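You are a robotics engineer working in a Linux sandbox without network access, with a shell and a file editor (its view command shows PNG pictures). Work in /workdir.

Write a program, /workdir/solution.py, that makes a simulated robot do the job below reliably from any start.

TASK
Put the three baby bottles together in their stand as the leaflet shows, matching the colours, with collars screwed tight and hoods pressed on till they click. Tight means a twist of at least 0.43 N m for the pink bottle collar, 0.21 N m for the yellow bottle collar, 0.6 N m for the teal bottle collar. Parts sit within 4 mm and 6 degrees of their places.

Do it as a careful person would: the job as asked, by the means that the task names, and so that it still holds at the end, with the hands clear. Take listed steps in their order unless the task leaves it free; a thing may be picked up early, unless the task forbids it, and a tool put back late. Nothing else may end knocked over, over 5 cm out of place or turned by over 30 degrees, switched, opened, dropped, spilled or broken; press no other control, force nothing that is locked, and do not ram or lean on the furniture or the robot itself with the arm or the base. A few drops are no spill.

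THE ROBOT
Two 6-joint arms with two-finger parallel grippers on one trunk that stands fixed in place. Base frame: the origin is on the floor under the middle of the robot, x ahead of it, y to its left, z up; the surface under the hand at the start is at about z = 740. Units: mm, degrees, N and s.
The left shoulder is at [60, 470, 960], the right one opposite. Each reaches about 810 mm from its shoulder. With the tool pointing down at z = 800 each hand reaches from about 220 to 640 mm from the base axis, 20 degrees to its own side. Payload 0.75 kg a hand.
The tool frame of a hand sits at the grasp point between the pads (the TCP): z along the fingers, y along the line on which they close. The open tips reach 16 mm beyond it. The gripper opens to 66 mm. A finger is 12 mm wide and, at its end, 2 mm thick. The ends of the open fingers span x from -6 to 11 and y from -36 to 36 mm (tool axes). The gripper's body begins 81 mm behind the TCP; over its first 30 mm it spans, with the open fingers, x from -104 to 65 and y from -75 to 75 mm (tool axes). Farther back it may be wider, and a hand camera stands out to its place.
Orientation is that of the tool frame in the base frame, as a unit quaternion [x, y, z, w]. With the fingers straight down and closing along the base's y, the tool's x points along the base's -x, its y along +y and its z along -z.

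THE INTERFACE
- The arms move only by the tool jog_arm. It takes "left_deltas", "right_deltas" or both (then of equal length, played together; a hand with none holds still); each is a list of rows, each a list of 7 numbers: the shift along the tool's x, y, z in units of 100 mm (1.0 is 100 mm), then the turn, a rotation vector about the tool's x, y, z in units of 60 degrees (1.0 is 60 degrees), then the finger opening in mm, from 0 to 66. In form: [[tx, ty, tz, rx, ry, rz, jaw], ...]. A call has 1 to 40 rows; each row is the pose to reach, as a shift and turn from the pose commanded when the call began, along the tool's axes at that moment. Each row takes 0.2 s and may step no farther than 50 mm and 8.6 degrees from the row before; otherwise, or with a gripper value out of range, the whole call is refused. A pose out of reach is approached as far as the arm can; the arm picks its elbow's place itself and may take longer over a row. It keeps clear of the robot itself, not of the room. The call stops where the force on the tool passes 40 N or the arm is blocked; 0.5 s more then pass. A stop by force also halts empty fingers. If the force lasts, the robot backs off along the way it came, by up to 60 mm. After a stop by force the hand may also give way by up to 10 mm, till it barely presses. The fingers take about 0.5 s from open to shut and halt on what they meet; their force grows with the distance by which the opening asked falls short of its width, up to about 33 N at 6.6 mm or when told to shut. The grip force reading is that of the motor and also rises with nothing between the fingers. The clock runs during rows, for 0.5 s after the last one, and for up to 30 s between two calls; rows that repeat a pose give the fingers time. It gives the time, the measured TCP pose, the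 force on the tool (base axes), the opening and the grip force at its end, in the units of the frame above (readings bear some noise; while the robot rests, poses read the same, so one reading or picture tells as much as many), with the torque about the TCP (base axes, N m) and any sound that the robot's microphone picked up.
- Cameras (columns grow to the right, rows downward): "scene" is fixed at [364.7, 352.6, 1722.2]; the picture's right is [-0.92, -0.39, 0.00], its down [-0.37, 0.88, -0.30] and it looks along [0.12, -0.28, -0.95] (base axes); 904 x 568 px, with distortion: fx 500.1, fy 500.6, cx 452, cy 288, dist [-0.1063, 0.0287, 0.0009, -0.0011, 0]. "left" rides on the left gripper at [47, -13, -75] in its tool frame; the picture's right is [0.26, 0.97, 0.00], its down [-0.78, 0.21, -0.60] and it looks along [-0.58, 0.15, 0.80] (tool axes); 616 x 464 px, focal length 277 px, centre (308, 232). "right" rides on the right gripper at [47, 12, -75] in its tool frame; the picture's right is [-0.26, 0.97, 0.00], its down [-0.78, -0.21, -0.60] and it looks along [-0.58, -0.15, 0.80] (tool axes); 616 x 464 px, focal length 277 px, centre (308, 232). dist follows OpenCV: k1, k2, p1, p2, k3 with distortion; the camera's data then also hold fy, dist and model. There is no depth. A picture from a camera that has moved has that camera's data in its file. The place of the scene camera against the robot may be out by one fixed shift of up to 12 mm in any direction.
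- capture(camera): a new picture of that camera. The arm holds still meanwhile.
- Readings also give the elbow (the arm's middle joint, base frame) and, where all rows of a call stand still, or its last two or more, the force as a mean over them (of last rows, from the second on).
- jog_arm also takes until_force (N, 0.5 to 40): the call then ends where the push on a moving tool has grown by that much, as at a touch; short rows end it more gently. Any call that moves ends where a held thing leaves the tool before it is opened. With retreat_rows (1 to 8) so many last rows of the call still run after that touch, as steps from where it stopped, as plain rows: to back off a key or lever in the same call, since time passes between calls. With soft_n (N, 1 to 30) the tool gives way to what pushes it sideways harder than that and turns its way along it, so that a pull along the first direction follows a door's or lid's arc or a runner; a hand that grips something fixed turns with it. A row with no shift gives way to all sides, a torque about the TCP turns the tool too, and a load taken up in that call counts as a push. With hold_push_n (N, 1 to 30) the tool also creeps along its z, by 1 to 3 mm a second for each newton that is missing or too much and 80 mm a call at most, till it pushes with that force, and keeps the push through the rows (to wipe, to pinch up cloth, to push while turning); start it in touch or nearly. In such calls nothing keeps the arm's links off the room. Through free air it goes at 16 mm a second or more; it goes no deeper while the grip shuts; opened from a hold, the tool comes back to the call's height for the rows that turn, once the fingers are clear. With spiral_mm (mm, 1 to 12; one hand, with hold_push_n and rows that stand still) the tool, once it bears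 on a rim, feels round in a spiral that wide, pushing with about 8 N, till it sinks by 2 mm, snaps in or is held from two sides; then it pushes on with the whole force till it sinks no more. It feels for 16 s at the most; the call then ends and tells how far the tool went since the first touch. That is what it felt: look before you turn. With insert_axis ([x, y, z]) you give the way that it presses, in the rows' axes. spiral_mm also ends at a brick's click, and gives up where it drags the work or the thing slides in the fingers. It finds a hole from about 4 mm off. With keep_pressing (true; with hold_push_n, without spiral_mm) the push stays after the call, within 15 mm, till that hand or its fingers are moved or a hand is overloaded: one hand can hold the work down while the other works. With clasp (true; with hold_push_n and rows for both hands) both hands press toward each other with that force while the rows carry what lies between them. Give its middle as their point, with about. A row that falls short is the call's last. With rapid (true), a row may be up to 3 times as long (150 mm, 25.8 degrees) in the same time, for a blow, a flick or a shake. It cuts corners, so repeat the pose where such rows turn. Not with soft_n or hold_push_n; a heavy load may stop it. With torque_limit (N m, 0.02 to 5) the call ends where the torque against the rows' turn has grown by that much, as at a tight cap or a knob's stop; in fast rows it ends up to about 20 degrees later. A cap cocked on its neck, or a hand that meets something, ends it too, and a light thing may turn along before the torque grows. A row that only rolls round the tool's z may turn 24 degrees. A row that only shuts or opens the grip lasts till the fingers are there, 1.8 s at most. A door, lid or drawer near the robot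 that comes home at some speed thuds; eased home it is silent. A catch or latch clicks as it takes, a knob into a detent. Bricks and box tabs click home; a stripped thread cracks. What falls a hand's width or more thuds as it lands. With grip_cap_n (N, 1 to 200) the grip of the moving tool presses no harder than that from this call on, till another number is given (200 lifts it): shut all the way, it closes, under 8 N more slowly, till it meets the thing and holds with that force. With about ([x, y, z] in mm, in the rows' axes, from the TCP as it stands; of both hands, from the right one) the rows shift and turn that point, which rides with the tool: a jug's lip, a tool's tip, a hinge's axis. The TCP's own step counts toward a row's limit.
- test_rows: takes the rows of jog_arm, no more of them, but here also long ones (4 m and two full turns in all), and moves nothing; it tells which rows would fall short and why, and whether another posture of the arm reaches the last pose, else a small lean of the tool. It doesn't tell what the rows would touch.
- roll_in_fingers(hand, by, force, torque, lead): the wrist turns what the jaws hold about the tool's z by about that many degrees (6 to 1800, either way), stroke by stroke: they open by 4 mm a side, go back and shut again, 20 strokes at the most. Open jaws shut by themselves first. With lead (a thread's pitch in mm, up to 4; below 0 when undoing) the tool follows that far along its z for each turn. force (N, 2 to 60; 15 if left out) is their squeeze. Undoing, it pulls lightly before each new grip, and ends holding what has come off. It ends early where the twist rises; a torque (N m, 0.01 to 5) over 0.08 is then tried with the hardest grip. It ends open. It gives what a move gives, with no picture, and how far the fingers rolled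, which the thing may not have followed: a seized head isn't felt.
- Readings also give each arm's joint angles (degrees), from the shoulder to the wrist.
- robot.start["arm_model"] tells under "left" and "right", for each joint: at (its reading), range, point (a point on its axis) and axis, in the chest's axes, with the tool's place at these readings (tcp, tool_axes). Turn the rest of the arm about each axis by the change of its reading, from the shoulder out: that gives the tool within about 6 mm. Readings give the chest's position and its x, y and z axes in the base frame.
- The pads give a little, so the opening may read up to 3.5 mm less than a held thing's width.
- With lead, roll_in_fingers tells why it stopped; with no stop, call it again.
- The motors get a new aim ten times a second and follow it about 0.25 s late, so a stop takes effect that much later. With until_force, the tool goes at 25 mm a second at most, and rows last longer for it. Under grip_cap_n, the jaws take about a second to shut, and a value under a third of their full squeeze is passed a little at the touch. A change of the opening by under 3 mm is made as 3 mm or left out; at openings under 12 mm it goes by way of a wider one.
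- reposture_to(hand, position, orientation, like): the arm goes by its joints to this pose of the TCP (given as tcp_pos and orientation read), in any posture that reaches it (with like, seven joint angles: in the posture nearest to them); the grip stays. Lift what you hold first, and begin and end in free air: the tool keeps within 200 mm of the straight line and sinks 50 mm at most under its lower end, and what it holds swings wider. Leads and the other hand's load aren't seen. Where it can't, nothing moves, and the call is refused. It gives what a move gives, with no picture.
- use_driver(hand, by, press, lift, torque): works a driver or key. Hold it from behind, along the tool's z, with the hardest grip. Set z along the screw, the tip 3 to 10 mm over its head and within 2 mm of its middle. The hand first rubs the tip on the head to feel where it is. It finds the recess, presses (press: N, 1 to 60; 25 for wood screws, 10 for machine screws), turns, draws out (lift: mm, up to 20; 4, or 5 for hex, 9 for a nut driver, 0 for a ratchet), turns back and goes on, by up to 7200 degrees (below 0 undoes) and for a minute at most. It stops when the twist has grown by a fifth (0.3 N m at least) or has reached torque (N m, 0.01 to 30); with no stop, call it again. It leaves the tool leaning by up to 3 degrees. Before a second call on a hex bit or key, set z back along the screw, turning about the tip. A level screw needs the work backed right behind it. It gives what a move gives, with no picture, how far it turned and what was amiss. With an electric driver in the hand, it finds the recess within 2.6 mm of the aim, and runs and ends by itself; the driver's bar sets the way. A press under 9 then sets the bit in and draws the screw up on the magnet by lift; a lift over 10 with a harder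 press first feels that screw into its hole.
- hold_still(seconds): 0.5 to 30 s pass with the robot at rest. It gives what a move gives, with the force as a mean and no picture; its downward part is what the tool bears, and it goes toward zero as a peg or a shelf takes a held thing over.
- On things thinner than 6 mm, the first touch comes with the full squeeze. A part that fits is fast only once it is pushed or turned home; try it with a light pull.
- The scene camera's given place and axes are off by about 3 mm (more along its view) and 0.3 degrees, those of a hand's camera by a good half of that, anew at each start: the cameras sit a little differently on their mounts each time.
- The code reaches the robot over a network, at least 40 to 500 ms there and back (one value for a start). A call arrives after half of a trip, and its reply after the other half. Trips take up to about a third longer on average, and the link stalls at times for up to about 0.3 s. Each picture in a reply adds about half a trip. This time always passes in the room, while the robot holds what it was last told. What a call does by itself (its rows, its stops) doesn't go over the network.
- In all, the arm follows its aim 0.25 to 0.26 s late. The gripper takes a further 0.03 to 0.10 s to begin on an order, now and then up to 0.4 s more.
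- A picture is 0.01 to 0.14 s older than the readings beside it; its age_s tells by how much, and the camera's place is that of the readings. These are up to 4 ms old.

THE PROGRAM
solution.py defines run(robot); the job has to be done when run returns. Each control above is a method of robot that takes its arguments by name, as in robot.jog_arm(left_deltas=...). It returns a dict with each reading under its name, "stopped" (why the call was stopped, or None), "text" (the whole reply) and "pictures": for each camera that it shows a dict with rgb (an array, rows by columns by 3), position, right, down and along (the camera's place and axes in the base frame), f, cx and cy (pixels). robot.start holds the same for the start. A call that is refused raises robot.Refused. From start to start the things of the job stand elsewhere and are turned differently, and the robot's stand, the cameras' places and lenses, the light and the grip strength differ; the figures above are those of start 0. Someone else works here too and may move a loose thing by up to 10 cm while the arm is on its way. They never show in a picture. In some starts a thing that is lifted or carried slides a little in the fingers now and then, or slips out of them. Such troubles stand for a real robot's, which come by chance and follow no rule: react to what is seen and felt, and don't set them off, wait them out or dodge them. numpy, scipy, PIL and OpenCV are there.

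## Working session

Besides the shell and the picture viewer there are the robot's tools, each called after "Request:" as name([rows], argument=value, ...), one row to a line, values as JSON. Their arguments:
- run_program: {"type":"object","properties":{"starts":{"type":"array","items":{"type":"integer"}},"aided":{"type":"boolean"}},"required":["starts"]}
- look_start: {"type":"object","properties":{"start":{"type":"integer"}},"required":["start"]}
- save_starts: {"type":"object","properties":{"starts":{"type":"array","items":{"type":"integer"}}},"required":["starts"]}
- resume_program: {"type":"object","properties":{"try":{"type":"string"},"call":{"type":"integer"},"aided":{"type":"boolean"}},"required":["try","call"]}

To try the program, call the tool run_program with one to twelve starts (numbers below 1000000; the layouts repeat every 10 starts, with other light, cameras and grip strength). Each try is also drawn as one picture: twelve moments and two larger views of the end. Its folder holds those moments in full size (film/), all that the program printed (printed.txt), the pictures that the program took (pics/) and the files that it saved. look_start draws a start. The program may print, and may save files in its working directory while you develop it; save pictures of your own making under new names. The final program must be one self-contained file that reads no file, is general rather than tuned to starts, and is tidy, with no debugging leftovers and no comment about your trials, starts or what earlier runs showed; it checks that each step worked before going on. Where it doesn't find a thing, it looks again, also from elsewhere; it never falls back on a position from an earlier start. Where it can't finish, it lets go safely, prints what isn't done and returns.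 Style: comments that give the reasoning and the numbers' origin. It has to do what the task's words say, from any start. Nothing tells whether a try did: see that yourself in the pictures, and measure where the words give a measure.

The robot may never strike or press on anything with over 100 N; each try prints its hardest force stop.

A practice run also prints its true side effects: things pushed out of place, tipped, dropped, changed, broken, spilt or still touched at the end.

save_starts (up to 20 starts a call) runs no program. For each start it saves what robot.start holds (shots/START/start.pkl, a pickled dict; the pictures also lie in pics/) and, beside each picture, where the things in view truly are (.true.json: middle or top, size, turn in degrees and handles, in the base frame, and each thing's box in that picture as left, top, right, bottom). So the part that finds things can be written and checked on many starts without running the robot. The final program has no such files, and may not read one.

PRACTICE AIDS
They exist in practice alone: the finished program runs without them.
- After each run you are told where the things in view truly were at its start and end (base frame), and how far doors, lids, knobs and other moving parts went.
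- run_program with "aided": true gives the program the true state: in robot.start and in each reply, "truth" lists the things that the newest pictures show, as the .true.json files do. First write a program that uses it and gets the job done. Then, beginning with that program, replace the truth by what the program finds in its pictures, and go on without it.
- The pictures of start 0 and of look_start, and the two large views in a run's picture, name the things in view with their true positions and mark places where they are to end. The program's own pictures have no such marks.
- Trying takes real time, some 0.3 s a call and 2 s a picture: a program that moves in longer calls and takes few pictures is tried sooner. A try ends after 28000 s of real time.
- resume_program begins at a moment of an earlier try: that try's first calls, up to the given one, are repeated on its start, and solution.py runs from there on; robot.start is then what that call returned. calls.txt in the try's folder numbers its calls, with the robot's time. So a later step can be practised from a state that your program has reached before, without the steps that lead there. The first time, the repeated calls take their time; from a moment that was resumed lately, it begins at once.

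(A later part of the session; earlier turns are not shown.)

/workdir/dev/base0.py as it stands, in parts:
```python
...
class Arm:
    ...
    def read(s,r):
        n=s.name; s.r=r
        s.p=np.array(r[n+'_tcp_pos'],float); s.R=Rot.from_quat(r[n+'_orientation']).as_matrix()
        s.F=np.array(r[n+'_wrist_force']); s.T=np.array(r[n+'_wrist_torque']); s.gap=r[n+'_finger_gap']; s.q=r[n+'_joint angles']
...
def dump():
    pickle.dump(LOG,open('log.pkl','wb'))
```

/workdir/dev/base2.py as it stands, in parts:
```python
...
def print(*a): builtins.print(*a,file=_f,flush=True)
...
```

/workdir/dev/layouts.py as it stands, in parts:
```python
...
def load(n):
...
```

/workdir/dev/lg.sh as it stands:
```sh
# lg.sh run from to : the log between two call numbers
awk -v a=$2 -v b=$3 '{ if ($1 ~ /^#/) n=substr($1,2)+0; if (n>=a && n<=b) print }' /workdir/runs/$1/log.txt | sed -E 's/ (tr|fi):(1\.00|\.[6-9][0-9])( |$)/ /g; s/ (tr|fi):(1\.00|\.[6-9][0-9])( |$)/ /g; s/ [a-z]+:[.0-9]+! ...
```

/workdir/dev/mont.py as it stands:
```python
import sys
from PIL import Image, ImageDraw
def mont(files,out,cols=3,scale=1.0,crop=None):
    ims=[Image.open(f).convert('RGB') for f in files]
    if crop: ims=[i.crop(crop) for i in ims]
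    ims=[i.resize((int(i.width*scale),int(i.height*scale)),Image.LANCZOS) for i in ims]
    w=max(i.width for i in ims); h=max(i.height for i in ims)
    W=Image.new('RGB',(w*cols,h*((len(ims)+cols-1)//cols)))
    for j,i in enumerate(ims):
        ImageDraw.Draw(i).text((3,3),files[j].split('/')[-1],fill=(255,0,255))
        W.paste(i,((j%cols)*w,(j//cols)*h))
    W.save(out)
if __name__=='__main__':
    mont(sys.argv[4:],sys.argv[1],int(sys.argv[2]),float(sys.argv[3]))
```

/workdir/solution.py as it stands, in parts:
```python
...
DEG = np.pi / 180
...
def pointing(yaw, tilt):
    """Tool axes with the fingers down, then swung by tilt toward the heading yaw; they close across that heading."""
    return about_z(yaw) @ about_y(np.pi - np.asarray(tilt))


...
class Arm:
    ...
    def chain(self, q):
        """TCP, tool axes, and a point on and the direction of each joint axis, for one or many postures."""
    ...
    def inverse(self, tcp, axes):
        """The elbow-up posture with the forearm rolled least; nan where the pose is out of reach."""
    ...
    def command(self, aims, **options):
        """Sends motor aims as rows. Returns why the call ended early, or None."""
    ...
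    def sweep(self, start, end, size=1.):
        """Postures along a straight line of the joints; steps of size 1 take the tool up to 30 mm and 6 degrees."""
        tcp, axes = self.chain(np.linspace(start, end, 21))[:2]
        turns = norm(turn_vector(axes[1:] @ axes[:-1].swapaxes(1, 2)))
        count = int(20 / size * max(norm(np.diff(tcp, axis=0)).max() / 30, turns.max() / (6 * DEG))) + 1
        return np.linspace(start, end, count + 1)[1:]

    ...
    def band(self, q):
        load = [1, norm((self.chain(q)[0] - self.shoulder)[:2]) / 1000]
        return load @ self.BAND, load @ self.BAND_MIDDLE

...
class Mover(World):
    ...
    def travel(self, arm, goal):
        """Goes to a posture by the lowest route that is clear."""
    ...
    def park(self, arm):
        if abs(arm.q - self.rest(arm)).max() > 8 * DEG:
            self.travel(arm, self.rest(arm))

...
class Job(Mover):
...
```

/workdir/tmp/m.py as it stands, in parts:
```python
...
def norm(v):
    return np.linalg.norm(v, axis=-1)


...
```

Request:
run_program(starts=[0,1,2,3,4,5], aided=true)

```text
start 0: the program ran to its end; ended at 46 s after 17 calls; force stops 0; side effects: none; picture: runs/021_start0/film.png
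truly, at the start (base frame, mm): wooden bottle stand middle [478.0, 73.0, 758.0], turned -101.0 degrees; pink baby bottle middle [553.0, 382.0, 804.0], turned -97.0 degrees; bottle teat middle [458.0, 309.0, 766.0], turned -97.0 degrees; yellow baby bottle middle [637.0, 372.0, 804.0], turned -72.0 degrees; bottle teat middle [543.0, 299.0, 766.0], turned -97.0 degrees; teal baby bottle middle [468.0, 392.0, 804.0], turned -47.0 degrees; bottle teat middle [627.0, 289.0, 766.0], turned -97.0 degrees; pink bottle collar middle [605.0, -228.0, 755.0], turned -110.0 degrees; pink bottle hood middle [418.0, -244.0, 766.0], turned -110.0 degrees; yellow bottle collar middle [445.0, -169.0, 755.0], turned -110.0 degrees; yellow bottle hood middle [497.0, -274.0, 766.0], turned -110.0 degrees; teal bottle collar middle [525.0, -199.0, 755.0], turned -110.0 degrees; teal bottle hood middle [577.0, -303.0, 766.0], turned -110.0 degrees; drying tray middle [548.0, 342.0, 747.0], turned -97.0 degrees; drying tray middle [511.0, -236.0, 747.0], turned -110.0 degrees
truly, at the end (base frame, mm): wooden bottle stand middle [478.0, 73.0, 758.0], turned -101.0 degrees; pink baby bottle middle [553.0, 382.0, 804.0], turned -97.0 degrees; bottle teat middle [458.0, 309.0, 766.0], turned -97.0 degrees; yellow baby bottle middle [637.0, 372.0, 804.0], turned -72.0 degrees; bottle teat middle [543.0, 299.0, 766.0], turned -97.0 degrees; teal baby bottle middle [468.0, 392.0, 804.0], turned -47.0 degrees; bottle teat middle [627.0, 289.0, 766.0], turned -97.0 degrees; pink bottle collar middle [605.0, -228.0, 755.0], turned -110.0 degrees; pink bottle hood middle [418.0, -244.0, 766.0], turned -110.0 degrees; yellow bottle collar middle [445.0, -169.0, 755.0], turned -110.0 degrees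; yellow bottle hood middle [497.0, -274.0, 766.0], turned -110.0 degrees; teal bottle collar middle [525.0, -199.0, 755.0], turned -110.0 degrees; teal bottle hood middle [577.0, -303.0, 766.0], turned -110.0 degrees; drying tray middle [548.0, 342.0, 747.0], turned -97.0 degrees; drying tray middle [511.0, -236.0, 747.0], turned -110.0 degrees
Not done: there is no way to bring the stand within reach of both hands

start 1: the program ran to its end; ended at 218 s after 136 calls; force stops 0; side effects: none; picture: runs/021_start1/film.png
truly, at the start (base frame, mm): wooden bottle stand middle [504.0, 103.0, 758.0], turned -75.0 degrees; pink baby bottle middle [676.0, 413.0, 804.0], turned -104.0 degrees; bottle teat middle [574.0, 351.0, 766.0], turned -104.0 degrees; yellow baby bottle middle [759.0, 393.0, 804.0], turned -79.0 degrees; bottle teat middle [657.0, 331.0, 766.0], turned -104.0 degrees; teal baby bottle middle [594.0, 433.0, 804.0], turned -54.0 degrees; bottle teat middle [739.0, 311.0, 766.0], turned -104.0 degrees; pink bottle collar middle [518.0, -113.0, 755.0], turned -101.0 degrees; pink bottle hood middle [337.0, -160.0, 766.0], turned -101.0 degrees; yellow bottle collar middle [351.0, -82.0, 755.0], turned -101.0 degrees; yellow bottle hood middle [420.0, -176.0, 766.0], turned -101.0 degrees; teal bottle collar middle [435.0, -97.0, 755.0], turned -101.0 degrees; teal bottle hood middle [504.0, -192.0, 766.0], turned -101.0 degrees; drying tray middle [667.0, 374.0, 747.0], turned -104.0 degrees; drying tray middle [427.0, -137.0, 747.0], turned -101.0 degrees
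truly, at the end (base frame, mm): wooden bottle stand middle [351.0, 90.0, 758.0], turned -11.0 degrees; pink baby bottle middle [265.0, 109.0, 805.0], turned -162.0 degrees; bottle teat middle [437.0, 72.0, 878.0], turned -137.0 degrees; yellow baby bottle middle [350.0, 90.0, 805.0], turned -170.0 degrees; bottle teat middle [711.0, 375.0, 767.0], turned -81.0 degrees; teal baby bottle middle [438.0, 72.0, 805.0], turned -97.0 degrees; bottle teat middle [739.0, 311.0, 766.0], turned -104.0 degrees; pink bottle collar middle [518.0, -113.0, 755.0], turned -101.0 degrees; pink bottle hood middle [337.0, -160.0, 766.0], turned -101.0 degrees; yellow bottle collar middle [351.0, -82.0, 755.0], turned -101.0 degrees; yellow bottle hood middle [420.0, -176.0, 766.0], turned -101.0 degrees; teal bottle collar middle [435.0, -97.0, 755.0], turned -101.0 degrees; teal bottle hood middle [504.0, -192.0, 766.0], turned -101.0 degrees; drying tray middle [667.0, 374.0, 747.0], turned -104.0 degrees; drying tray middle [427.0, -137.0, 747.0], turned -101.0 degrees
Not done: the teat is not where it was

start 2: the program ran to its end; ended at 417 s after 325 calls; force stops 0; side effects: feeder collar yellow is still touched; picture: runs/021_start2/film.png
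truly, at the start (base frame, mm): wooden bottle stand middle [465.0, 84.0, 758.0], turned -80.0 degrees; pink baby bottle middle [632.0, 397.0, 804.0], turned -106.0 degrees; bottle teat middle [526.0, 341.0, 766.0], turned -106.0 degrees; yellow baby bottle middle [713.0, 373.0, 804.0], turned -81.0 degrees; bottle teat middle [608.0, 316.0, 766.0], turned -106.0 degrees; teal baby bottle middle [550.0, 421.0, 804.0], turned -56.0 degrees; bottle teat middle [689.0, 292.0, 766.0], turned -106.0 degrees; pink bottle collar middle [653.0, -163.0, 755.0], turned -93.0 degrees; pink bottle hood middle [479.0, -234.0, 766.0], turned -93.0 degrees; yellow bottle collar middle [483.0, -154.0, 755.0], turned -93.0 degrees; yellow bottle hood middle [564.0, -239.0, 766.0], turned -93.0 degrees; teal bottle collar middle [568.0, -159.0, 755.0], turned -93.0 degrees; teal bottle hood middle [649.0, -243.0, 766.0], turned -93.0 degrees; drying tray middle [566.0, -199.0, 747.0], turned -93.0 degrees
truly, at the end (base frame, mm): wooden bottle stand middle [350.0, 84.0, 758.0], turned -12.0 degrees; pink baby bottle middle [263.0, 103.0, 805.0], turned -162.0 degrees; bottle teat middle [436.0, 66.0, 878.0], turned -138.0 degrees; yellow baby bottle middle [352.0, 85.0, 805.0], turned -69.0 degrees; bottle teat middle [353.0, 87.0, 878.0], turned -149.0 degrees; teal baby bottle middle [437.0, 66.0, 805.0], turned -97.0 degrees; bottle teat middle [263.0, 103.0, 878.0], turned -170.0 degrees; pink bottle collar middle [263.0, 103.0, 869.0], turned -56.0 degrees; pink bottle hood middle [479.0, -234.0, 766.0], turned -93.0 degrees; yellow bottle collar middle [354.0, 88.0, 874.0], turned -40.0 degrees; yellow bottle hood middle [564.0, -239.0, 766.0], turned -93.0 degrees;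 teal bottle collar middle [568.0, -159.0, 755.0], turned -93.0 degrees; teal bottle hood middle [649.0, -243.0, 766.0], turned -93.0 degrees; drying tray middle [566.0, -199.0, 747.0], turned -93.0 degrees; drying tray middle [620.0, 359.0, 747.0], turned -106.0 degrees
Not done: the yellow collar does not go in

start 3: the program ran to its end; ended at 157 s after 98 calls; force stops 0; side effects: feeder pink is still touched; picture: runs/021_start3/film.png
truly, at the start (base frame, mm): wooden bottle stand middle [544.0, 85.0, 758.0], turned -82.0 degrees; pink baby bottle middle [450.0, 420.0, 804.0], turned -77.0 degrees; bottle teat middle [386.0, 319.0, 766.0], turned -77.0 degrees; yellow baby bottle middle [533.0, 439.0, 804.0], turned -52.0 degrees; bottle teat middle [469.0, 338.0, 766.0], turned -77.0 degrees; teal baby bottle middle [367.0, 401.0, 804.0], turned -27.0 degrees; bottle teat middle [552.0, 357.0, 766.0], turned -77.0 degrees; pink bottle collar middle [625.0, -167.0, 755.0], turned -80.0 degrees; pink bottle hood middle [471.0, -275.0, 766.0], turned -80.0 degrees; yellow bottle collar middle [457.0, -196.0, 755.0], turned -80.0 degrees; yellow bottle hood middle [554.0, -260.0, 766.0], turned -80.0 degrees; teal bottle collar middle [541.0, -181.0, 755.0], turned -80.0 degrees; teal bottle hood middle [638.0, -246.0, 766.0], turned -80.0 degrees; drying tray middle [459.0, 381.0, 747.0], turned -77.0 degrees; drying tray middle [548.0, -221.0, 747.0], turned -80.0 degrees
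truly, at the end (base frame, mm): wooden bottle stand middle [354.0, 95.0, 758.0], turned -11.0 degrees; pink baby bottle middle [270.0, 110.0, 838.0], turned -113.0 degrees; bottle teat middle [386.0, 319.0, 766.0], turned -77.0 degrees; yellow baby bottle middle [355.0, 95.0, 805.0], turned -101.0 degrees; bottle teat middle [469.0, 338.0, 766.0], turned -77.0 degrees; teal baby bottle middle [367.0, 401.0, 804.0], turned -27.0 degrees; bottle teat middle [552.0, 357.0, 766.0], turned -77.0 degrees; pink bottle collar middle [625.0, -167.0, 755.0], turned -80.0 degrees; pink bottle hood middle [471.0, -275.0, 766.0], turned -80.0 degrees; yellow bottle collar middle [457.0, -196.0, 755.0], turned -80.0 degrees; yellow bottle hood middle [554.0, -260.0, 766.0], turned -80.0 degrees; teal bottle collar middle [541.0, -181.0, 755.0], turned -80.0 degrees; teal bottle hood middle [638.0, -246.0, 766.0], turned -80.0 degrees; drying tray middle [459.0, 381.0, 747.0], turned -77.0 degrees; drying tray middle [548.0, -221.0, 747.0], turned -80.0 degrees
Not done: the left arm cannot reach

start 4: the program ran to its end; ended at 469 s after 259 calls; force stops 0; side effects: feeder collar pink is still touched; picture: runs/021_start4/film.png
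truly, at the start (base frame, mm): wooden bottle stand middle [589.0, 108.0, 758.0], turned -98.0 degrees; pink baby bottle middle [541.0, 413.0, 804.0], turned -102.0 degrees; bottle teat middle [440.0, 350.0, 766.0], turned -102.0 degrees; yellow baby bottle middle [624.0, 395.0, 804.0], turned -77.0 degrees; bottle teat middle [523.0, 331.0, 766.0], turned -102.0 degrees; teal baby bottle middle [458.0, 432.0, 804.0], turned -52.0 degrees; bottle teat middle [606.0, 313.0, 766.0], turned -102.0 degrees; pink bottle collar middle [653.0, -167.0, 755.0], turned -105.0 degrees; pink bottle hood middle [468.0, -199.0, 766.0], turned -105.0 degrees; yellow bottle collar middle [489.0, -122.0, 755.0], turned -105.0 degrees; yellow bottle hood middle [550.0, -222.0, 766.0], turned -105.0 degrees; teal bottle collar middle [571.0, -144.0, 755.0], turned -105.0 degrees; teal bottle hood middle [632.0, -244.0, 766.0], turned -105.0 degrees; drying tray middle [561.0, -183.0, 747.0], turned -105.0 degrees; drying tray middle [533.0, 374.0, 747.0], turned -102.0 degrees
truly, at the end (base frame, mm): wooden bottle stand middle [350.0, 93.0, 758.0], turned -11.0 degrees; pink baby bottle middle [264.0, 111.0, 805.0], turned -175.0 degrees; bottle teat middle [265.0, 113.0, 879.0], turned -104.0 degrees; yellow baby bottle middle [351.0, 92.0, 805.0], turned -137.0 degrees; bottle teat middle [351.0, 93.0, 878.0], turned -139.0 degrees; teal baby bottle middle [437.0, 75.0, 805.0], turned -97.0 degrees; bottle teat middle [438.0, 76.0, 878.0], turned -133.0 degrees; pink bottle collar middle [266.0, 113.0, 874.0], turned -63.0 degrees; pink bottle hood middle [468.0, -199.0, 766.0], turned -105.0 degrees; yellow bottle collar middle [489.0, -122.0, 755.0], turned -105.0 degrees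; yellow bottle hood middle [550.0, -222.0, 766.0], turned -105.0 degrees; teal bottle collar middle [571.0, -144.0, 755.0], turned -105.0 degrees; teal bottle hood middle [632.0, -244.0, 766.0], turned -105.0 degrees; drying tray middle [533.0, 374.0, 747.0], turned -102.0 degrees; drying tray middle [561.0, -183.0, 747.0], turned -105.0 degrees
Not done: the pink collar does not go in

start 5: the program ran to its end; ended at 323 s after 172 calls; force stops 0; side effects: none; picture: runs/021_start5/film.png
truly, at the start (base frame, mm): wooden bottle stand middle [564.0, 130.0, 758.0], turned -93.0 degrees; pink baby bottle middle [648.0, 410.0, 804.0], turned -96.0 degrees; bottle teat middle [554.0, 336.0, 766.0], turned -96.0 degrees; yellow baby bottle middle [732.0, 401.0, 804.0], turned -71.0 degrees; bottle teat middle [639.0, 326.0, 766.0], turned -96.0 degrees; teal baby bottle middle [563.0, 419.0, 804.0], turned -46.0 degrees; bottle teat middle [723.0, 317.0, 766.0], turned -96.0 degrees; pink bottle collar middle [546.0, -126.0, 755.0], turned -100.0 degrees; pink bottle hood middle [364.0, -174.0, 766.0], turned -100.0 degrees; yellow bottle collar middle [379.0, -95.0, 755.0], turned -100.0 degrees; yellow bottle hood middle [448.0, -189.0, 766.0], turned -100.0 degrees; teal bottle collar middle [462.0, -110.0, 755.0], turned -100.0 degrees; teal bottle hood middle [532.0, -204.0, 766.0], turned -100.0 degrees; drying tray middle [455.0, -150.0, 747.0], turned -100.0 degrees; drying tray middle [643.0, 370.0, 747.0], turned -96.0 degrees
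truly, at the end (base frame, mm): wooden bottle stand middle [352.0, 93.0, 758.0], turned -11.0 degrees; pink baby bottle middle [266.0, 111.0, 805.0], turned -151.0 degrees; bottle teat middle [438.0, 77.0, 878.0], turned -126.0 degrees; yellow baby bottle middle [352.0, 93.0, 805.0], turned -162.0 degrees; bottle teat middle [351.0, 93.0, 878.0], turned -135.0 degrees; teal baby bottle middle [439.0, 77.0, 805.0], turned -87.0 degrees; bottle teat middle [705.0, 395.0, 766.0], turned -112.0 degrees; pink bottle collar middle [546.0, -126.0, 755.0], turned -100.0 degrees; pink bottle hood middle [364.0, -174.0, 766.0], turned -100.0 degrees; yellow bottle collar middle [379.0, -95.0, 755.0], turned -100.0 degrees; yellow bottle hood middle [448.0, -189.0, 766.0], turned -100.0 degrees; teal bottle collar middle [462.0, -110.0, 755.0], turned -100.0 degrees; teal bottle hood middle [532.0, -204.0, 766.0], turned -100.0 degrees; drying tray middle [643.0, 370.0, 747.0], turned -96.0 degrees; drying tray middle [455.0, -150.0, 747.0], turned -100.0 degrees; leaflet middle [887.0, 25.0, 873.0], turned -99.0 degrees
Not done: the teat is not where it was
```

```bash
cd /workdir; export OMP_NUM_THREADS=1; grep -n "== " runs/021_start4/log.txt | tail -4; sh dev/lg.sh 021_start4 180 226 170
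```

```text
180:== put left pink bottle teat #164
196:== watch left #179
198:== take right pink collar pink collar #180
206:== put right pink bottle pink collar #187
#180 L t=348 n=12 (311.6,293.3,1034.5) q6=83 F(6,-3,1) T(0.10,-0.11,0.10) gap 66.1 
== take right pink collar pink collar #180
#181 R t=353 n=18 (629.8,-172.1,816.5) q6=3 F(-11,-6,1) T(0.09,-0.12,0.02) gap 66.1 
#182 look right 0.2s pc:.92(-3.2,-0.9,0.1) th:.84 tc:.83
#183 R t=356 n=4 (640.7,-173.0,777.6) q6=4 F(-11,-5,3) T(-0.04,0.15,0.00) gap 66.1 
#184 look right 0.1s fi:.56!144/0 pc:.92(-3.3,-0.9,-0.0) th:.74 tc:.93
#185 R t=358 n=4 (649.5,-168.3,764.1) q6=4 F(-13,-7,2) T(0.06,-0.15,-0.02) gap 66.1 
#186 R t=361 n=3 (649.6,-167.7,763.4) q6=3 F(-4,-1,3) T(0.11,0.08,-0.01) gap 45.6 cap15 
#187 R t=363 n=6 (649.5,-168.4,796.4) q6=3 F(-0,1,-4) T(0.04,-0.15,0.01) gap 45.6 
== put right pink bottle pink collar #187
#188 R t=370 n=27 (261.3,105.7,929.3) q6=2 F(-0,2,3) T(-0.16,0.01,0.03) gap 45.6 
#189 look right 0.3s pc:.84(-4.7,-0.0,1.1) st:.61(-4.5,0.5,-0.1) te:.97 yb:.79 tb:.95(-4.8,1.1,-1.3) te:.96 te:.93(-5.3,1.5,0.1) tr:1.00(-4.8,1.4,-0.8)(-5.4,1.3,-0.9)
#190 look left 0.4s st:.99(-4.5,0.5,-0.1) pc:.89(-4.4,0.2,0.8) te:.96(-5.1,1.4,0.1) yb:.95 te:.99 tb:.95(-4.8,1.0,-1.3) te:.88 tr:.91(23.1,-557.5,-0.7) pb:.93(-5.3,1.2,-0
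#191 R t=375 n=8 (262.2,107.5,886.1) q6=2 F(0,1,3) T(-0.19,0.02,0.01) gap 45.6 
#192 R t=376 n=2 (260.8,111.1,892.3) q6=2 F(3,6,-2) T(-0.22,0.03,0.03) gap 45.6 
#193 look right 0.3s pc:.90(-4.4,0.4,1.0)<1.7/2> st:.62(-4.5,0.4,-0.1) yb:.81 pb:.71(-5.3,1.1,-0.9) te:1.00 te:.83(-5.1,1.3,0.0) tb:.99(-4.8,1.0,-1.3) tr:1.00(-4.8,1.4,-0
#194 look left 0.4s st:.99(-4.5,0.4,-0.1) pc:.91(-4.3,0.5,0.9)<1.7/2> yb:.95 te:1.00 tb:.95(-4.8,1.0,-1.2) te:.89 pb:.94(-5.3,1.1,-0.9) te:.67(-5.1,1.3,0.0) ph:.96 yh:.98
#195 R t=380 n=4 (260.8,108.1,884.9) q6=2 F(0,3,4) T(-0.10,0.07,0.01) gap 45.6 
#196 R t=381 n=4 (260.9,110.2,884.8) q6=2 F(-3,-7,5) T(-0.19,0.10,0.03) gap 45.6 
#197 R t=383 n=4 (259.9,111.6,885.0) q6=2 F(-1,-5,4) T(-0.20,0.11,0.02) gap 45.6 
#198 look right 0.4s pc:.87(-5.2,0.5,0.8)<1.9/2> st:.69(-4.5,0.4,-0.1) yb:.75 pb:.81(-5.1,0.7,-2.5)<3.7/2> te:.98 tb:.92(-4.8,0.9,-1.2) te:.08!108/0(-3.6,3.3,-1.8)<4.4/3>
#199 look left 0.4s st:.99(-4.4,0.4,-0.1) pc:.92(-5.2,0.6,0.7)<1.8/2> yb:.96 te:.99 tb:.95 te:.90 pb:.94(-5.2,0.3,-1.5)<3.2/2> ph:.95 yh:.98 th:.99 yc:.98 tc:.94
#200 R t=387 n=3 (261.5,114.3,889.1) q6=2 F(-4,-12,-2) T(0.12,-0.09,0.03) gap 45.6 
#201 look right 0.3s pc:.85(-4.9,1.0,0.5)<3.5/3> st:.64(-4.5,0.3,-0.1) yb:.78 pb:.83(-5.2,0.2,-1.4)<2.2/0> te:.97 tb:.92(-4.8,0.9,-1.2) tr:.98(-4.8,1.3,-0.8) te:.81(-4.2,
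#202 look left 0.4s st:.99(-4.5,0.4,-0.1) pc:.93(-4.8,1.1,0.5)<3.5/3> yb:.94 te:.99 tb:.95(-4.8,0.9,-1.2) te:.89 pb:.95(-5.2,0.1,-0.8)<2.0/0> ph:.95 te:.85(-4.4,2.4,-0.2)
#203 R t=391 n=4 (261.1,112.8,885.0) q6=2 F(4,14,-0) T(-0.16,0.03,0.02) gap 45.6 
#204 R t=393 n=4 (260.7,114.6,884.5) q6=2 F(2,3,11) T(-0.29,0.18,0.01) gap 45.4 
#205 R t=394 n=4 (260.9,114.4,883.9) q6=3 F(-2,-7,5) T(0.15,0.07,0.03) gap 45.4 
#206 look right 0.3s pc:.91(-5.3,-0.2,0.8)<4.5/5> st:.72(-4.5,0.3,-0.1) yb:.81 pb:.78(-5.3,0.0,-1.0)<2.1/0> te:1.00 te:.25!110/0 tb:.98(-4.8,0.9,-1.2) tr:1.00(-4.8,1.3,-0
#207 look left 0.4s st:.99(-4.5,0.3,-0.1) pc:.94(-5.2,-0.0,0.6)<4.6/5> yb:.94 te:.99 tb:.94 te:.89 pb:.94(-5.3,0.0,-0.9)<2.0/0> ph:.96 yh:.99 th:.99 yc:.98 tc:.94
#208 R t=398 n=3 (260.9,111.6,890.0) q6=2 F(4,12,-1) T(-0.18,0.05,-0.02) gap 45.4 
#209 look right 0.3s pc:.92(-5.3,0.5,0.6)<2.6/3> st:.77(-4.5,0.3,-0.1) yb:.78 pb:.73(-5.4,-0.1,-1.0)<2.0/0> te:.99 tb:.98 te:.71 tr:1.00(-4.8,1.2,-0.8) te:.92
#210 look left 0.4s st:.99(-4.4,0.3,-0.1) pc:.83(-5.2,0.6,0.6)<2.6/3> yb:.95 te:.99 tb:.95 te:.90 pb:.93(-5.3,-0.1,-0.9)<2.0/0> ph:.95 yh:.98 th:.99 yc:.98 tc:.93
#211 R t=402 n=4 (260.9,112.0,885.3) q6=2 F(4,9,-0) T(-0.15,0.11,-0.07) gap 45.4 
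#212 R t=404 n=4 (261.5,113.3,883.8) q6=2 F(1,4,11) T(-0.31,0.12,0.07) gap 45.4 
#213 R t=405 n=4 (260.8,113.8,883.7) q6=2 F(2,4,10) T(-0.24,0.18,0.01) gap 45.4 
#214 look right 0.3s pc:.91(-4.3,-0.0,-0.2)<3.7/4> st:.68(-4.4,0.3,-0.1) yb:.80 pb:.72(-5.4,0.0,-0.9)<2.0/1> te:.99 te:.20!109/2 tb:.92 te:.87
#215 look left 0.4s st:.99(-4.4,0.3,-0.1) pc:.97(-4.2,0.1,-0.2)<3.7/4> yb:.94 te:.98 tb:.95 te:.90 pb:.94(-5.4,-1.0,-0.9)<2.0/1> ph:.96 yh:.99 th:.99 yc:.98 tc:.93
#216 R t=409 n=3 (260.0,112.0,889.4) q6=3 F(4,11,-1) T(-0.19,0.04,0.05) gap 45.4 
#217 look right 0.3s pc:.93(-4.9,0.7,0.6)<1.9/2> yb:.75 st:.68(-4.4,0.3,-0.1) pb:.69(-5.4,0.0,-1.0)<2.0/0> te:1.00 te:.82 tb:.97 te:.89
#218 look left 0.4s st:.99(-4.4,0.3,-0.1) pc:.92(-4.8,0.8,0.5)<1.9/2> yb:.96 te:.99 tb:.95 te:.89 pb:.93(-5.3,0.0,-0.9)<2.0/0> ph:.96 yh:.98 th:.99 yc:.97 tc:.93
#219 R t=413 n=4 (259.2,110.9,883.8) q6=2 F(-0,1,3) T(-0.14,0.07,0.00) gap 45.4 
#220 R t=415 n=4 (260.7,111.9,883.3) q6=2 F(-4,-9,3) T(-0.19,0.01,0.00) gap 45.4 
#221 R t=416 n=4 (261.2,112.9,882.7) q6=3 F(1,-3,10) T(-0.03,-0.15,-0.05) gap 45.4 
#222 look right 0.3s pc:.89(-5.0,0.3,0.8)<2.3/2> yb:.76 st:.70(-4.4,0.4,-0.1) pb:.71(-6.3,-0.9,-0.9)<2.1/1> te:.99 te:.54!108/2(-6.4,0.3,-1.4)<1.8/1> tb:.96 te:.85
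#223 look left 0.4s st:.99(-4.4,0.4,-0.2) pc:.97(-4.0,0.5,0.7)<2.2/2> yb:.92 te:.99 tb:.95 te:.90 pb:.93(-5.2,-0.9,-0.9)<2.0/0> ph:.96 yh:.99 th:.99 yc:.98 te:.91(-5.4,0.
#224 R t=420 n=3 (258.6,111.6,890.3) q6=2 F(2,9,-3) T(0.11,-0.11,0.02) gap 45.4 
#225 look right 0.3s pc:.92(-5.2,0.1,0.4)<2.6/3> yb:.80 st:.65(-4.4,0.3,-0.2) pb:.62(-5.2,0.1,-0.9)<2.1/0> te:1.00 te:.73 tb:.98 te:.88
#226 look left 0.4s st:.99(-4.4,0.4,-0.2) pc:.89(-5.1,0.2,0.3)<2.6/3> yb:.94 te:.99 tb:.95 te:.90 pb:.90(-5.2,0.1,-0.9)<2.1/0> ph:.95 yh:.98 th:.99 yc:.98 tc:.92
```

```bash
cd /workdir; export OMP_NUM_THREADS=1; cat > dev/tr.py <<'E'
import pickle,sys,numpy as np
st,calls=pickle.load(open(f'/workdir/runs/{sys.argv[1]}/calls.pkl','rb')); last=None
for n in range(int(sys.argv[2]),min(int(sys.argv[3]),len(calls))+1):
    nm,k,r=calls[n-1]; ts=[]
    for key in sys.argv[4:]:
        c=[t for t in r.get('truth',[]) if all(w in t['name'] for w in key.split())]
        ts+=[min(c,key=lambda t:np.linalg.norm(np.subtract(t['centre'],ts[0]['centre'])))] if ts and c else c
    s=' | '.join('%d,%d,%d t%d y%d'%(*t['centre'],t['tilt'],t['yaw']) for t in ts)
    if s!=last: print(n,nm[:3],s)
    last=s
E
python3 dev/tr.py 021_start4 188 235 "pink collar" teat "pink baby"; grep -n "== put" runs/021_start2/log.txt; python3 dev/mont.py tmp/m.jpg 2 1 runs/021_start4/ov/222.jpg runs/021_start4/ov/223.jpg
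```

```text
188 jog 265,106,921 t1 y-62 | 264,110,878 t0 y-102 | 265,110,805 t0 y-171
191 jog 267,107,877 t1 y-62 | 264,110,878 t0 y-102 | 265,110,805 t0 y-171
192 jog 265,111,883 t2 y-62 | 264,110,878 t0 y-102 | 265,110,805 t0 y-171
195 jog 265,107,876 t1 y-62 | 264,110,878 t0 y-102 | 265,110,805 t0 y-171
196 jog 265,110,876 t2 y-62 | 264,113,879 t1 y-103 | 265,111,805 t1 y-172
197 jog 264,111,876 t2 y-62 | 263,114,879 t2 y-104 | 264,111,806 t2 y-173
198 cap 265,111,876 t2 y-62 | 263,114,879 t3 y-104 | 264,111,806 t2 y-173
200 jog 266,113,881 t3 y-62 | 263,110,878 t0 y-104 | 264,110,805 t0 y-173
203 jog 266,112,876 t2 y-62 | 263,110,878 t0 y-104 | 264,109,805 t0 y-173
204 jog 265,113,876 t3 y-62 | 263,111,878 t0 y-103 | 264,110,805 t0 y-173
205 jog 266,114,875 t5 y-62 | 263,111,878 t1 y-104 | 264,110,805 t0 y-173
208 jog 266,111,881 t3 y-62 | 263,110,878 t0 y-104 | 264,110,805 t0 y-173
211 jog 265,112,877 t2 y-62 | 263,110,878 t0 y-104 | 264,110,805 t0 y-173
212 jog 266,113,876 t4 y-62 | 263,112,878 t0 y-104 | 264,110,805 t1 y-173
213 jog 265,114,876 t4 y-62 | 262,112,879 t1 y-104 | 264,110,805 t1 y-173
215 cap 265,114,876 t4 y-62 | 262,112,879 t1 y-104 | 264,111,805 t1 y-173
216 jog 265,112,881 t2 y-62 | 263,111,878 t0 y-104 | 264,110,805 t0 y-173
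219 jog 264,111,875 t3 y-62 | 263,111,878 t0 y-104 | 264,110,805 t0 y-173
220 jog 265,112,875 t2 y-62 | 265,112,879 t1 y-104 | 265,110,805 t1 y-173
221 jog 266,113,875 t2 y-62 | 265,113,879 t1 y-104 | 265,111,805 t1 y-173
222 cap 266,113,874 t2 y-62 | 265,112,879 t1 y-104 | 265,111,805 t1 y-173
223 cap 265,113,874 t2 y-62 | 264,112,879 t0 y-104 | 264,111,805 t0 y-173
224 jog 264,112,882 t3 y-62 | 263,112,878 t0 y-103 | 264,110,805 t0 y-173
227 jog 266,112,876 t2 y-63 | 263,112,878 t1 y-103 | 264,110,805 t0 y-173
228 jog 266,112,876 t2 y-63 | 264,112,878 t0 y-103 | 264,111,805 t0 y-173
229 jog 266,113,876 t2 y-63 | 263,113,879 t1 y-103 | 264,111,805 t1 y-174
230 cap 266,113,876 t2 y-63 | 263,113,878 t1 y-103 | 264,111,805 t1 y-174
232 jog 266,112,883 t2 y-63 | 263,111,878 t0 y-103 | 264,110,805 t0 y-174
235 jog 265,111,877 t2 y-62 | 263,111,878 t0 y-103 | 264,110,805 t0 y-174
44:== put left stand teal bottle #39
73:== put left stand pink bottle #66
117:== put left stand yellow bottle #108
162:== put left yellow bottle teat #150
186:== put left teal bottle teat #172
210:== put left pink bottle teat #194
236:== put right pink bottle pink collar #217
275:== put right yellow bottle yellow collar #254
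```

View /workdir/tmp/m.jpg

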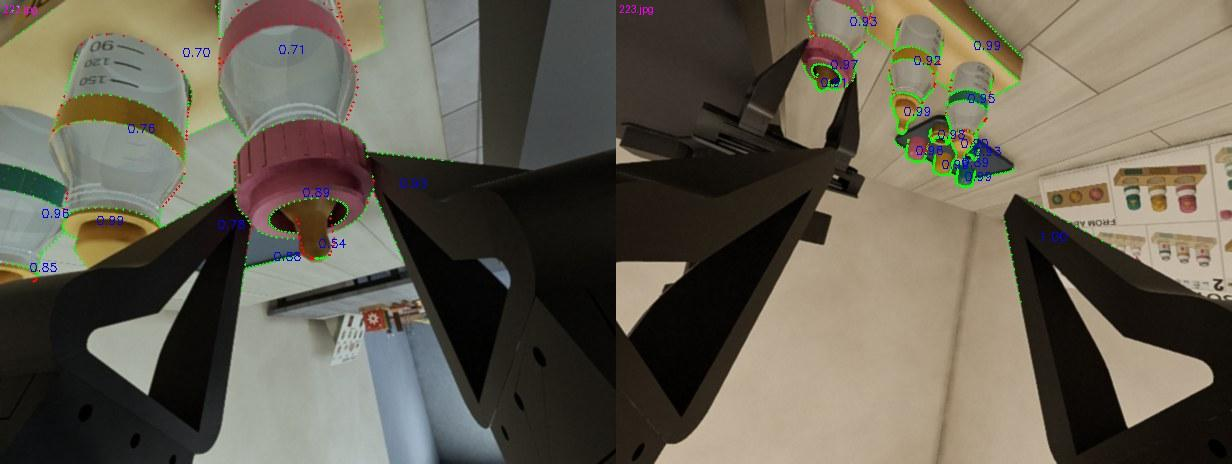

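```bash
cd /workdir; cat dev/lag.py; ls -la runs/021*/calls.pkl runs/018*/calls.pkl runs/017*/calls.pkl 2>/dev/null | awk '{print $5,$9}'
```

```text
import sys; sys.path.insert(0,'/workdir/dev')
from replay import *
m=module(); D=np.pi/180
def series(run,name):
    tape=Tape(run); w=m.World(tape); a=getattr(w,name); p,ax=a.chain(a.read)[:2]; out=[]; c=a.read.copy()
    for n,(nm,k,r) in enumerate(tape.calls):
        if nm!='jog_arm': continue
        before=a.read.copy(); a.note(r); rows=k.get(name+'_deltas')
        if not rows: continue
        rows=np.array(rows); P=p+rows[:,:3]@ax.T*100; A=ax@m.turn(rows[:,3:6]*60*D); p,ax=P[-1],A[-1]
        C=np.vstack([c,a.inverse(P,A)]); c=C[-1]
        if r['stopped']: p,ax=a.chain(a.read)[:2]; c=a.read.copy(); continue
        out.append(dict(n=n+1,before=before,q=a.read.copy(),C=C,J=a.jacobian(a.read),F=a.force,gap=a.gap,grip='grip_cap_n' in k))
    return out
if __name__=='__main__':
  for run in sys.argv[1:]:
   for name in ('left','right'):
    S=series(run,name)
    print(run,name,len(S))
    if len(S)<20: continue
    for j in range(6):
        txt=f' J{j+1}'
        for sg in (1,-1):
            X=[];Y=[]
            for d in S:
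                dc=np.diff(d['C'][:,j]); 
                # monotonic run at the end
                k=len(dc)-1; tot=0
                while k>=0 and dc[k]*sg>-1e-5: tot+=dc[k]*sg; k-=1
                if tot>[.6,3,1.3,2,1,1.5][j]*D and (d['q']-d['before'])[j]*sg>.3*D and abs(d['F'][2])<6.5 and not 10<d['gap']<16:
                    X.append([1,d['J'][2,1]/1000+.45,dc[-2]*sg/D if len(dc)>1 else 0]); Y.append((d['q'][j]-d['C'][-1,j])/D)
            X,Y=np.array(X),np.array(Y)
            if len(Y)>5:
                b=np.linalg.lstsq(X,Y,rcond=None)[0]; txt+=f' | {sg:+d} n={len(Y)} mean {Y.mean():.2f} sd {Y.std():.2f} fit {b} res {(Y-X@b).std():.2f}'
        print(txt)
33564093 runs/017_start0/calls.pkl
15060900 runs/017_start1/calls.pkl
36818224 runs/018_start0/calls.pkl
6404587 runs/021_start0/calls.pkl
22942560 runs/021_start1/calls.pkl
61681487 runs/021_start2/calls.pkl
19769809 runs/021_start3/calls.pkl
47715869 runs/021_start4/calls.pkl
32027631 runs/021_start5/calls.pkl
```

```bash
cd /workdir; cat > dev/x1.py <<'E'
def run(robot):
    j=Job(robot); out=[]
    for a in j.arms: j.park(a)
    arm=j.right; ax=pointing(70*DEG,25*DEG); P=np.array([262,110,920.]); rnd=np.random.default_rng(0)
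    j.travel(arm,arm.inverse(P,ax))
    c=arm.inverse(P,ax); b,mid=arm.band(c); c=c-mid
    def cmd(tag,aims):
        A=[arm.aim]
        for a in aims: A.extend(arm.sweep(A[-1],a,1.4))
        arm.command(np.array(A[1:])); out.append((tag,np.array(aims)-c,arm.read-c,arm.chain(arm.read)[0]-P,arm.force))
    one=np.ones(6)*DEG
    for step,rows in ((.1,1),(.4,1),(.4,4)):
        for sg in (1,-1):
            cmd('pre',[c+sg*(b*1.2+.3*DEG)]*2); a0=arm.aim
            for k in range(8): cmd(f'stair{step}/{rows}/{sg}',list(np.linspace(a0+sg*k*step*one,a0+sg*(k+1)*step*one,rows+1)[1:]))
    for k in range(12): cmd('rev',[c+(-1)**k*(b+.4*DEG)]*3)
    for half,n,hi,lo in ((1,20,1.5,.5),(2,12,1.3,.6),(2,19,1.3,.5),(3,12,1.25,.6)):
        for k in range(7):
            cmd('kick',[c+rnd.choice([-1,1],6)*(b+.3*DEG)]*2)
            cmd(f'dith{half}/{n}',[c+(-1)**(i+k)*b*A for i,A in enumerate(np.linspace(hi,lo,n)) for _ in range(half)][:38]+[c])
    import pickle; pickle.dump((b,out),open('probe.pkl','wb'))
E
cat src/*.py dev/x1.py > solution.py
```

```text
(no output)
```

Request:
run_program(starts=[4], aided=true)

```text
start 4: the program crashed; ended at 226 s after 99 calls; force stops 0; side effects: none; picture: runs/022_start4/film.png
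truly, at the start (base frame, mm): wooden bottle stand middle [589.0, 108.0, 758.0], turned -98.0 degrees; pink baby bottle middle [541.0, 413.0, 804.0], turned -102.0 degrees; bottle teat middle [440.0, 350.0, 766.0], turned -102.0 degrees; yellow baby bottle middle [624.0, 395.0, 804.0], turned -77.0 degrees; bottle teat middle [523.0, 331.0, 766.0], turned -102.0 degrees; teal baby bottle middle [458.0, 432.0, 804.0], turned -52.0 degrees; bottle teat middle [606.0, 313.0, 766.0], turned -102.0 degrees; pink bottle collar middle [653.0, -167.0, 755.0], turned -105.0 degrees; pink bottle hood middle [468.0, -199.0, 766.0], turned -105.0 degrees; yellow bottle collar middle [489.0, -122.0, 755.0], turned -105.0 degrees; yellow bottle hood middle [550.0, -222.0, 766.0], turned -105.0 degrees; teal bottle collar middle [571.0, -144.0, 755.0], turned -105.0 degrees; teal bottle hood middle [632.0, -244.0, 766.0], turned -105.0 degrees; drying tray middle [561.0, -183.0, 747.0], turned -105.0 degrees; drying tray middle [533.0, 374.0, 747.0], turned -102.0 degrees
truly, at the end (base frame, mm): wooden bottle stand middle [589.0, 108.0, 758.0], turned -98.0 degrees; pink baby bottle middle [541.0, 413.0, 804.0], turned -102.0 degrees; bottle teat middle [440.0, 350.0, 766.0], turned -102.0 degrees; yellow baby bottle middle [624.0, 395.0, 804.0], turned -77.0 degrees; bottle teat middle [523.0, 331.0, 766.0], turned -102.0 degrees; teal baby bottle middle [458.0, 432.0, 804.0], turned -52.0 degrees; bottle teat middle [606.0, 313.0, 766.0], turned -102.0 degrees; pink bottle collar middle [653.0, -167.0, 755.0], turned -105.0 degrees; pink bottle hood middle [468.0, -199.0, 766.0], turned -105.0 degrees; yellow bottle collar middle [489.0, -122.0, 755.0], turned -105.0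 degrees; yellow bottle hood middle [550.0, -222.0, 766.0], turned -105.0 degrees; teal bottle collar middle [571.0, -144.0, 755.0], turned -105.0 degrees; teal bottle hood middle [632.0, -244.0, 766.0], turned -105.0 degrees; drying tray middle [533.0, 374.0, 747.0], turned -102.0 degrees; drying tray middle [561.0, -183.0, 747.0], turned -105.0 degrees
Traceback (most recent call last):
  File "solution.py", line 1500, in run
    cmd(f'dith{half}/{n}',[c+(-1)**(i+k)*b*A for i,A in enumerate(np.linspace(hi,lo,n)) for _ in range(half)][:38]+[c])
    ~~~^^^^^^^^^^^^^^^^^^^^^^^^^^^^^^^^^^^^^^^^^^^^^^^^^^^^^^^^^^^^^^^^^^^^^^^^^^^^^^^^^^^^^^^^^^^^^^^^^^^^^^^^^^^^^^^^
  File "solution.py", line 1490, in cmd
    arm.command(np.array(A[1:])); out.append((tag,np.array(aims)-c,arm.read-c,arm.chain(arm.read)[0]-P,arm.force))
    ~~~~~~~~~~~^^^^^^^^^^^^^^^^^
  File "solution.py", line 496, in command
    stopped = self.jog(rows, **options)
  File "solution.py", line 486, in jog
    self.note(self.robot.jog_arm(**{f'{self.name}_deltas': np.asarray(rows, float).tolist()}, **options))
              ~~~~~~~~~~~~~~~~~~^^^^^^^^^^^^^^^^^^^^^^^^^^^^^^^^^^^^^^^^^^^^^^^^^^^^^^^^^^^^^^^^^^^^^^^^
Refused: the rows must be a list of 1 to 40 entries
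```

```bash
cd /workdir; cat > dev/q1.py <<'E'
import pickle,numpy as np,sys,itertools
np.set_printoptions(suppress=True,precision=2,linewidth=200); D=np.pi/180
b,o=pickle.load(open(f'runs/{sys.argv[1]}/probe.pkl','rb')); print(b/D)
tags=list(dict.fromkeys(t for t,*_ in o if t not in('pre','kick')))
for t in tags:
    S=[x for x in o if x[0]==t]; lag=np.array([x[2]-x[1][-1] for x in S])/D; p=np.array([x[3] for x in S])
    if t[0]=='d': print(t,'mean',lag.mean(0),'sd',lag.std(0),'tcp',p.mean(0),p.std(0))
    else: print(t,*[f'J{j+1}{lag[:,j]}' for j in(0,1,2)],sep='\n  ' if t=='rev' else ' ')
E
python3 dev/q1.py 022_start4
```

```text
Traceback (most recent call last):
  File "/workdir/dev/q1.py", line 3, in <module>
    b,o=pickle.load(open(f'runs/{sys.argv[1]}/probe.pkl','rb')); print(b/D)
                    ~~~~^^^^^^^^^^^^^^^^^^^^^^^^^^^^^^^^^^^^^^
FileNotFoundError: [Errno 2] No such file or directory: 'runs/022_start4/probe.pkl'
```

```bash
cd /workdir; python3 - <<'E'
s=open('dev/x1.py').read()
s=s.replace("""        for a in aims: A.extend(arm.sweep(A[-1],a,1.4))
        arm.command(np.array(A[1:]));""","""        for a in aims: A.extend(arm.sweep(A[-1],a,1.64))
        import pickle; pickle.dump((b,out),open('probe.pkl','wb'))
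        arm.command(np.array(A[1:][-40:]) if len(A)<42 else np.array(aims),**({'rapid':True} if len(A)>41 else {}));""")
s=s.replace("(2,19,1.3,.5),(3,12,1.25,.6)","(2,18,1.3,.5),(3,12,1.25,.6)")
open('dev/x1.py','w').write(s)
E
cat src/*.py dev/x1.py > solution.py
```

```text
(no output)
```

Request:
run_program(starts=[4], aided=true)

```text
start 4: the program ran to its end; ended at 352 s after 125 calls; force stops 0; side effects: none; picture: runs/023_start4/film.png
truly, at the start (base frame, mm): wooden bottle stand middle [589.0, 108.0, 758.0], turned -98.0 degrees; pink baby bottle middle [541.0, 413.0, 804.0], turned -102.0 degrees; bottle teat middle [440.0, 350.0, 766.0], turned -102.0 degrees; yellow baby bottle middle [624.0, 395.0, 804.0], turned -77.0 degrees; bottle teat middle [523.0, 331.0, 766.0], turned -102.0 degrees; teal baby bottle middle [458.0, 432.0, 804.0], turned -52.0 degrees; bottle teat middle [606.0, 313.0, 766.0], turned -102.0 degrees; pink bottle collar middle [653.0, -167.0, 755.0], turned -105.0 degrees; pink bottle hood middle [468.0, -199.0, 766.0], turned -105.0 degrees; yellow bottle collar middle [489.0, -122.0, 755.0], turned -105.0 degrees; yellow bottle hood middle [550.0, -222.0, 766.0], turned -105.0 degrees; teal bottle collar middle [571.0, -144.0, 755.0], turned -105.0 degrees; teal bottle hood middle [632.0, -244.0, 766.0], turned -105.0 degrees; drying tray middle [561.0, -183.0, 747.0], turned -105.0 degrees; drying tray middle [533.0, 374.0, 747.0], turned -102.0 degrees
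truly, at the end (base frame, mm): wooden bottle stand middle [589.0, 108.0, 758.0], turned -98.0 degrees; pink baby bottle middle [541.0, 413.0, 804.0], turned -102.0 degrees; bottle teat middle [440.0, 350.0, 766.0], turned -102.0 degrees; yellow baby bottle middle [624.0, 395.0, 804.0], turned -77.0 degrees; bottle teat middle [523.0, 331.0, 766.0], turned -102.0 degrees; teal baby bottle middle [458.0, 432.0, 804.0], turned -52.0 degrees; bottle teat middle [606.0, 313.0, 766.0], turned -102.0 degrees; pink bottle collar middle [653.0, -167.0, 755.0], turned -105.0 degrees; pink bottle hood middle [468.0, -199.0, 766.0], turned -105.0 degrees; yellow bottle collar middle [489.0, -122.0, 755.0], turned -105.0 degrees; yellow bottle hood middle [550.0, -222.0, 766.0], turned -105.0 degrees; teal bottle collar middle [571.0, -144.0, 755.0], turned -105.0 degrees; teal bottle hood middle [632.0, -244.0, 766.0], turned -105.0 degrees; drying tray middle [533.0, 374.0, 747.0], turned -102.0 degrees; drying tray middle [561.0, -183.0, 747.0], turned -105.0 degrees
```

```bash
cd /workdir; python3 dev/q1.py 023_start4
```

```text
[0.17 1.31 0.4  0.25 0.12 0.2 ]
stair0.1/1/1 J1[-0.03 -0.12 -0.05 -0.01 -0.09 -0.04 -0.12 -0.09] J2[0.71 0.69 0.79 0.72 0.88 0.77 0.68 0.59] J3[-0.71 -0.91 -1.03 -1.1  -1.24 -0.91 -1.03 -0.91]
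stair0.1/1/-1 J1[0.17 0.27 0.36 0.34 0.18 0.18 0.11 0.12] J2[3.53 3.63 3.32 3.41 3.47 3.55 3.58 3.44] J3[-1.34 -1.25 -1.17 -1.07 -1.04 -0.96 -1.12 -1.04]
stair0.4/1/1 J1[-0.19 -0.03  0.12 -0.01 -0.09 -0.04 -0.13 -0.05] J2[0.88 0.71 0.83 0.78 0.72 0.7  0.63 0.82] J3[-1.7  -1.51 -1.4  -1.32 -1.2  -1.2  -1.17 -1.29]
stair0.4/1/-1 J1[0.3  0.3  0.27 0.25 0.26 0.4  0.31 0.47] J2[3.96 3.62 3.62 3.75 3.36 3.45 3.54 3.37] J3[-1.83 -1.46 -1.26 -1.54 -1.13 -0.74 -0.72 -0.43]
stair0.4/4/1 J1[-0.08 -0.09 -0.09 -0.08  0.01 -0.02 -0.09 -0.23] J2[0.65 0.5  0.66 0.42 0.77 0.59 0.69 0.69] J3[-0.81 -0.7  -1.02 -0.7  -1.1  -0.92 -0.9  -1.03]
stair0.4/4/-1 J1[0.32 0.32 0.38 0.2  0.19 0.28 0.2  0.38] J2[3.46 3.55 3.49 3.31 3.24 3.53 3.24 3.17] J3[-0.84 -0.73 -0.8  -0.45 -0.55 -0.72 -0.43 -0.44]
rev
  J1[-0.01  0.34  0.03  0.39 -0.02  0.15 -0.12  0.37 -0.04  0.34  0.12  0.3 ]
  J2[0.06 3.01 0.57 3.05 0.64 3.1  0.79 3.87 0.66 3.6  0.91 3.43]
  J3[-0.14 -0.1  -0.93  0.11 -0.94  0.01 -1.51 -1.44 -1.02 -0.81 -1.81 -0.79]
dith1/20 mean [ 0.17  2.08 -0.96 -0.17  0.42  0.05] sd [0.08 0.14 0.32 0.09 0.23 0.18] tcp [-0.87  1.77 -0.32] [0.7  1.02 3.1 ]
dith2/12 mean [ 0.16  2.11 -0.86 -0.18  0.4   0.04] sd [0.08 0.11 0.42 0.15 0.22 0.09] tcp [-0.85  1.35 -1.26] [0.97 1.17 2.84]
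dith2/18 mean [ 0.12  2.24 -1.2  -0.18  0.68  0.06] sd [0.1  0.24 0.31 0.14 0.19 0.14] tcp [-0.22  1.62 -0.78] [0.98 0.8  2.41]
dith3/12 mean [ 0.14  2.38 -1.43 -0.13  0.68  0.01] sd [0.06 0.2  0.22 0.14 0.2  0.11] tcp [-0.37  2.56 -0.73] [0.88 0.64 2.57]
```

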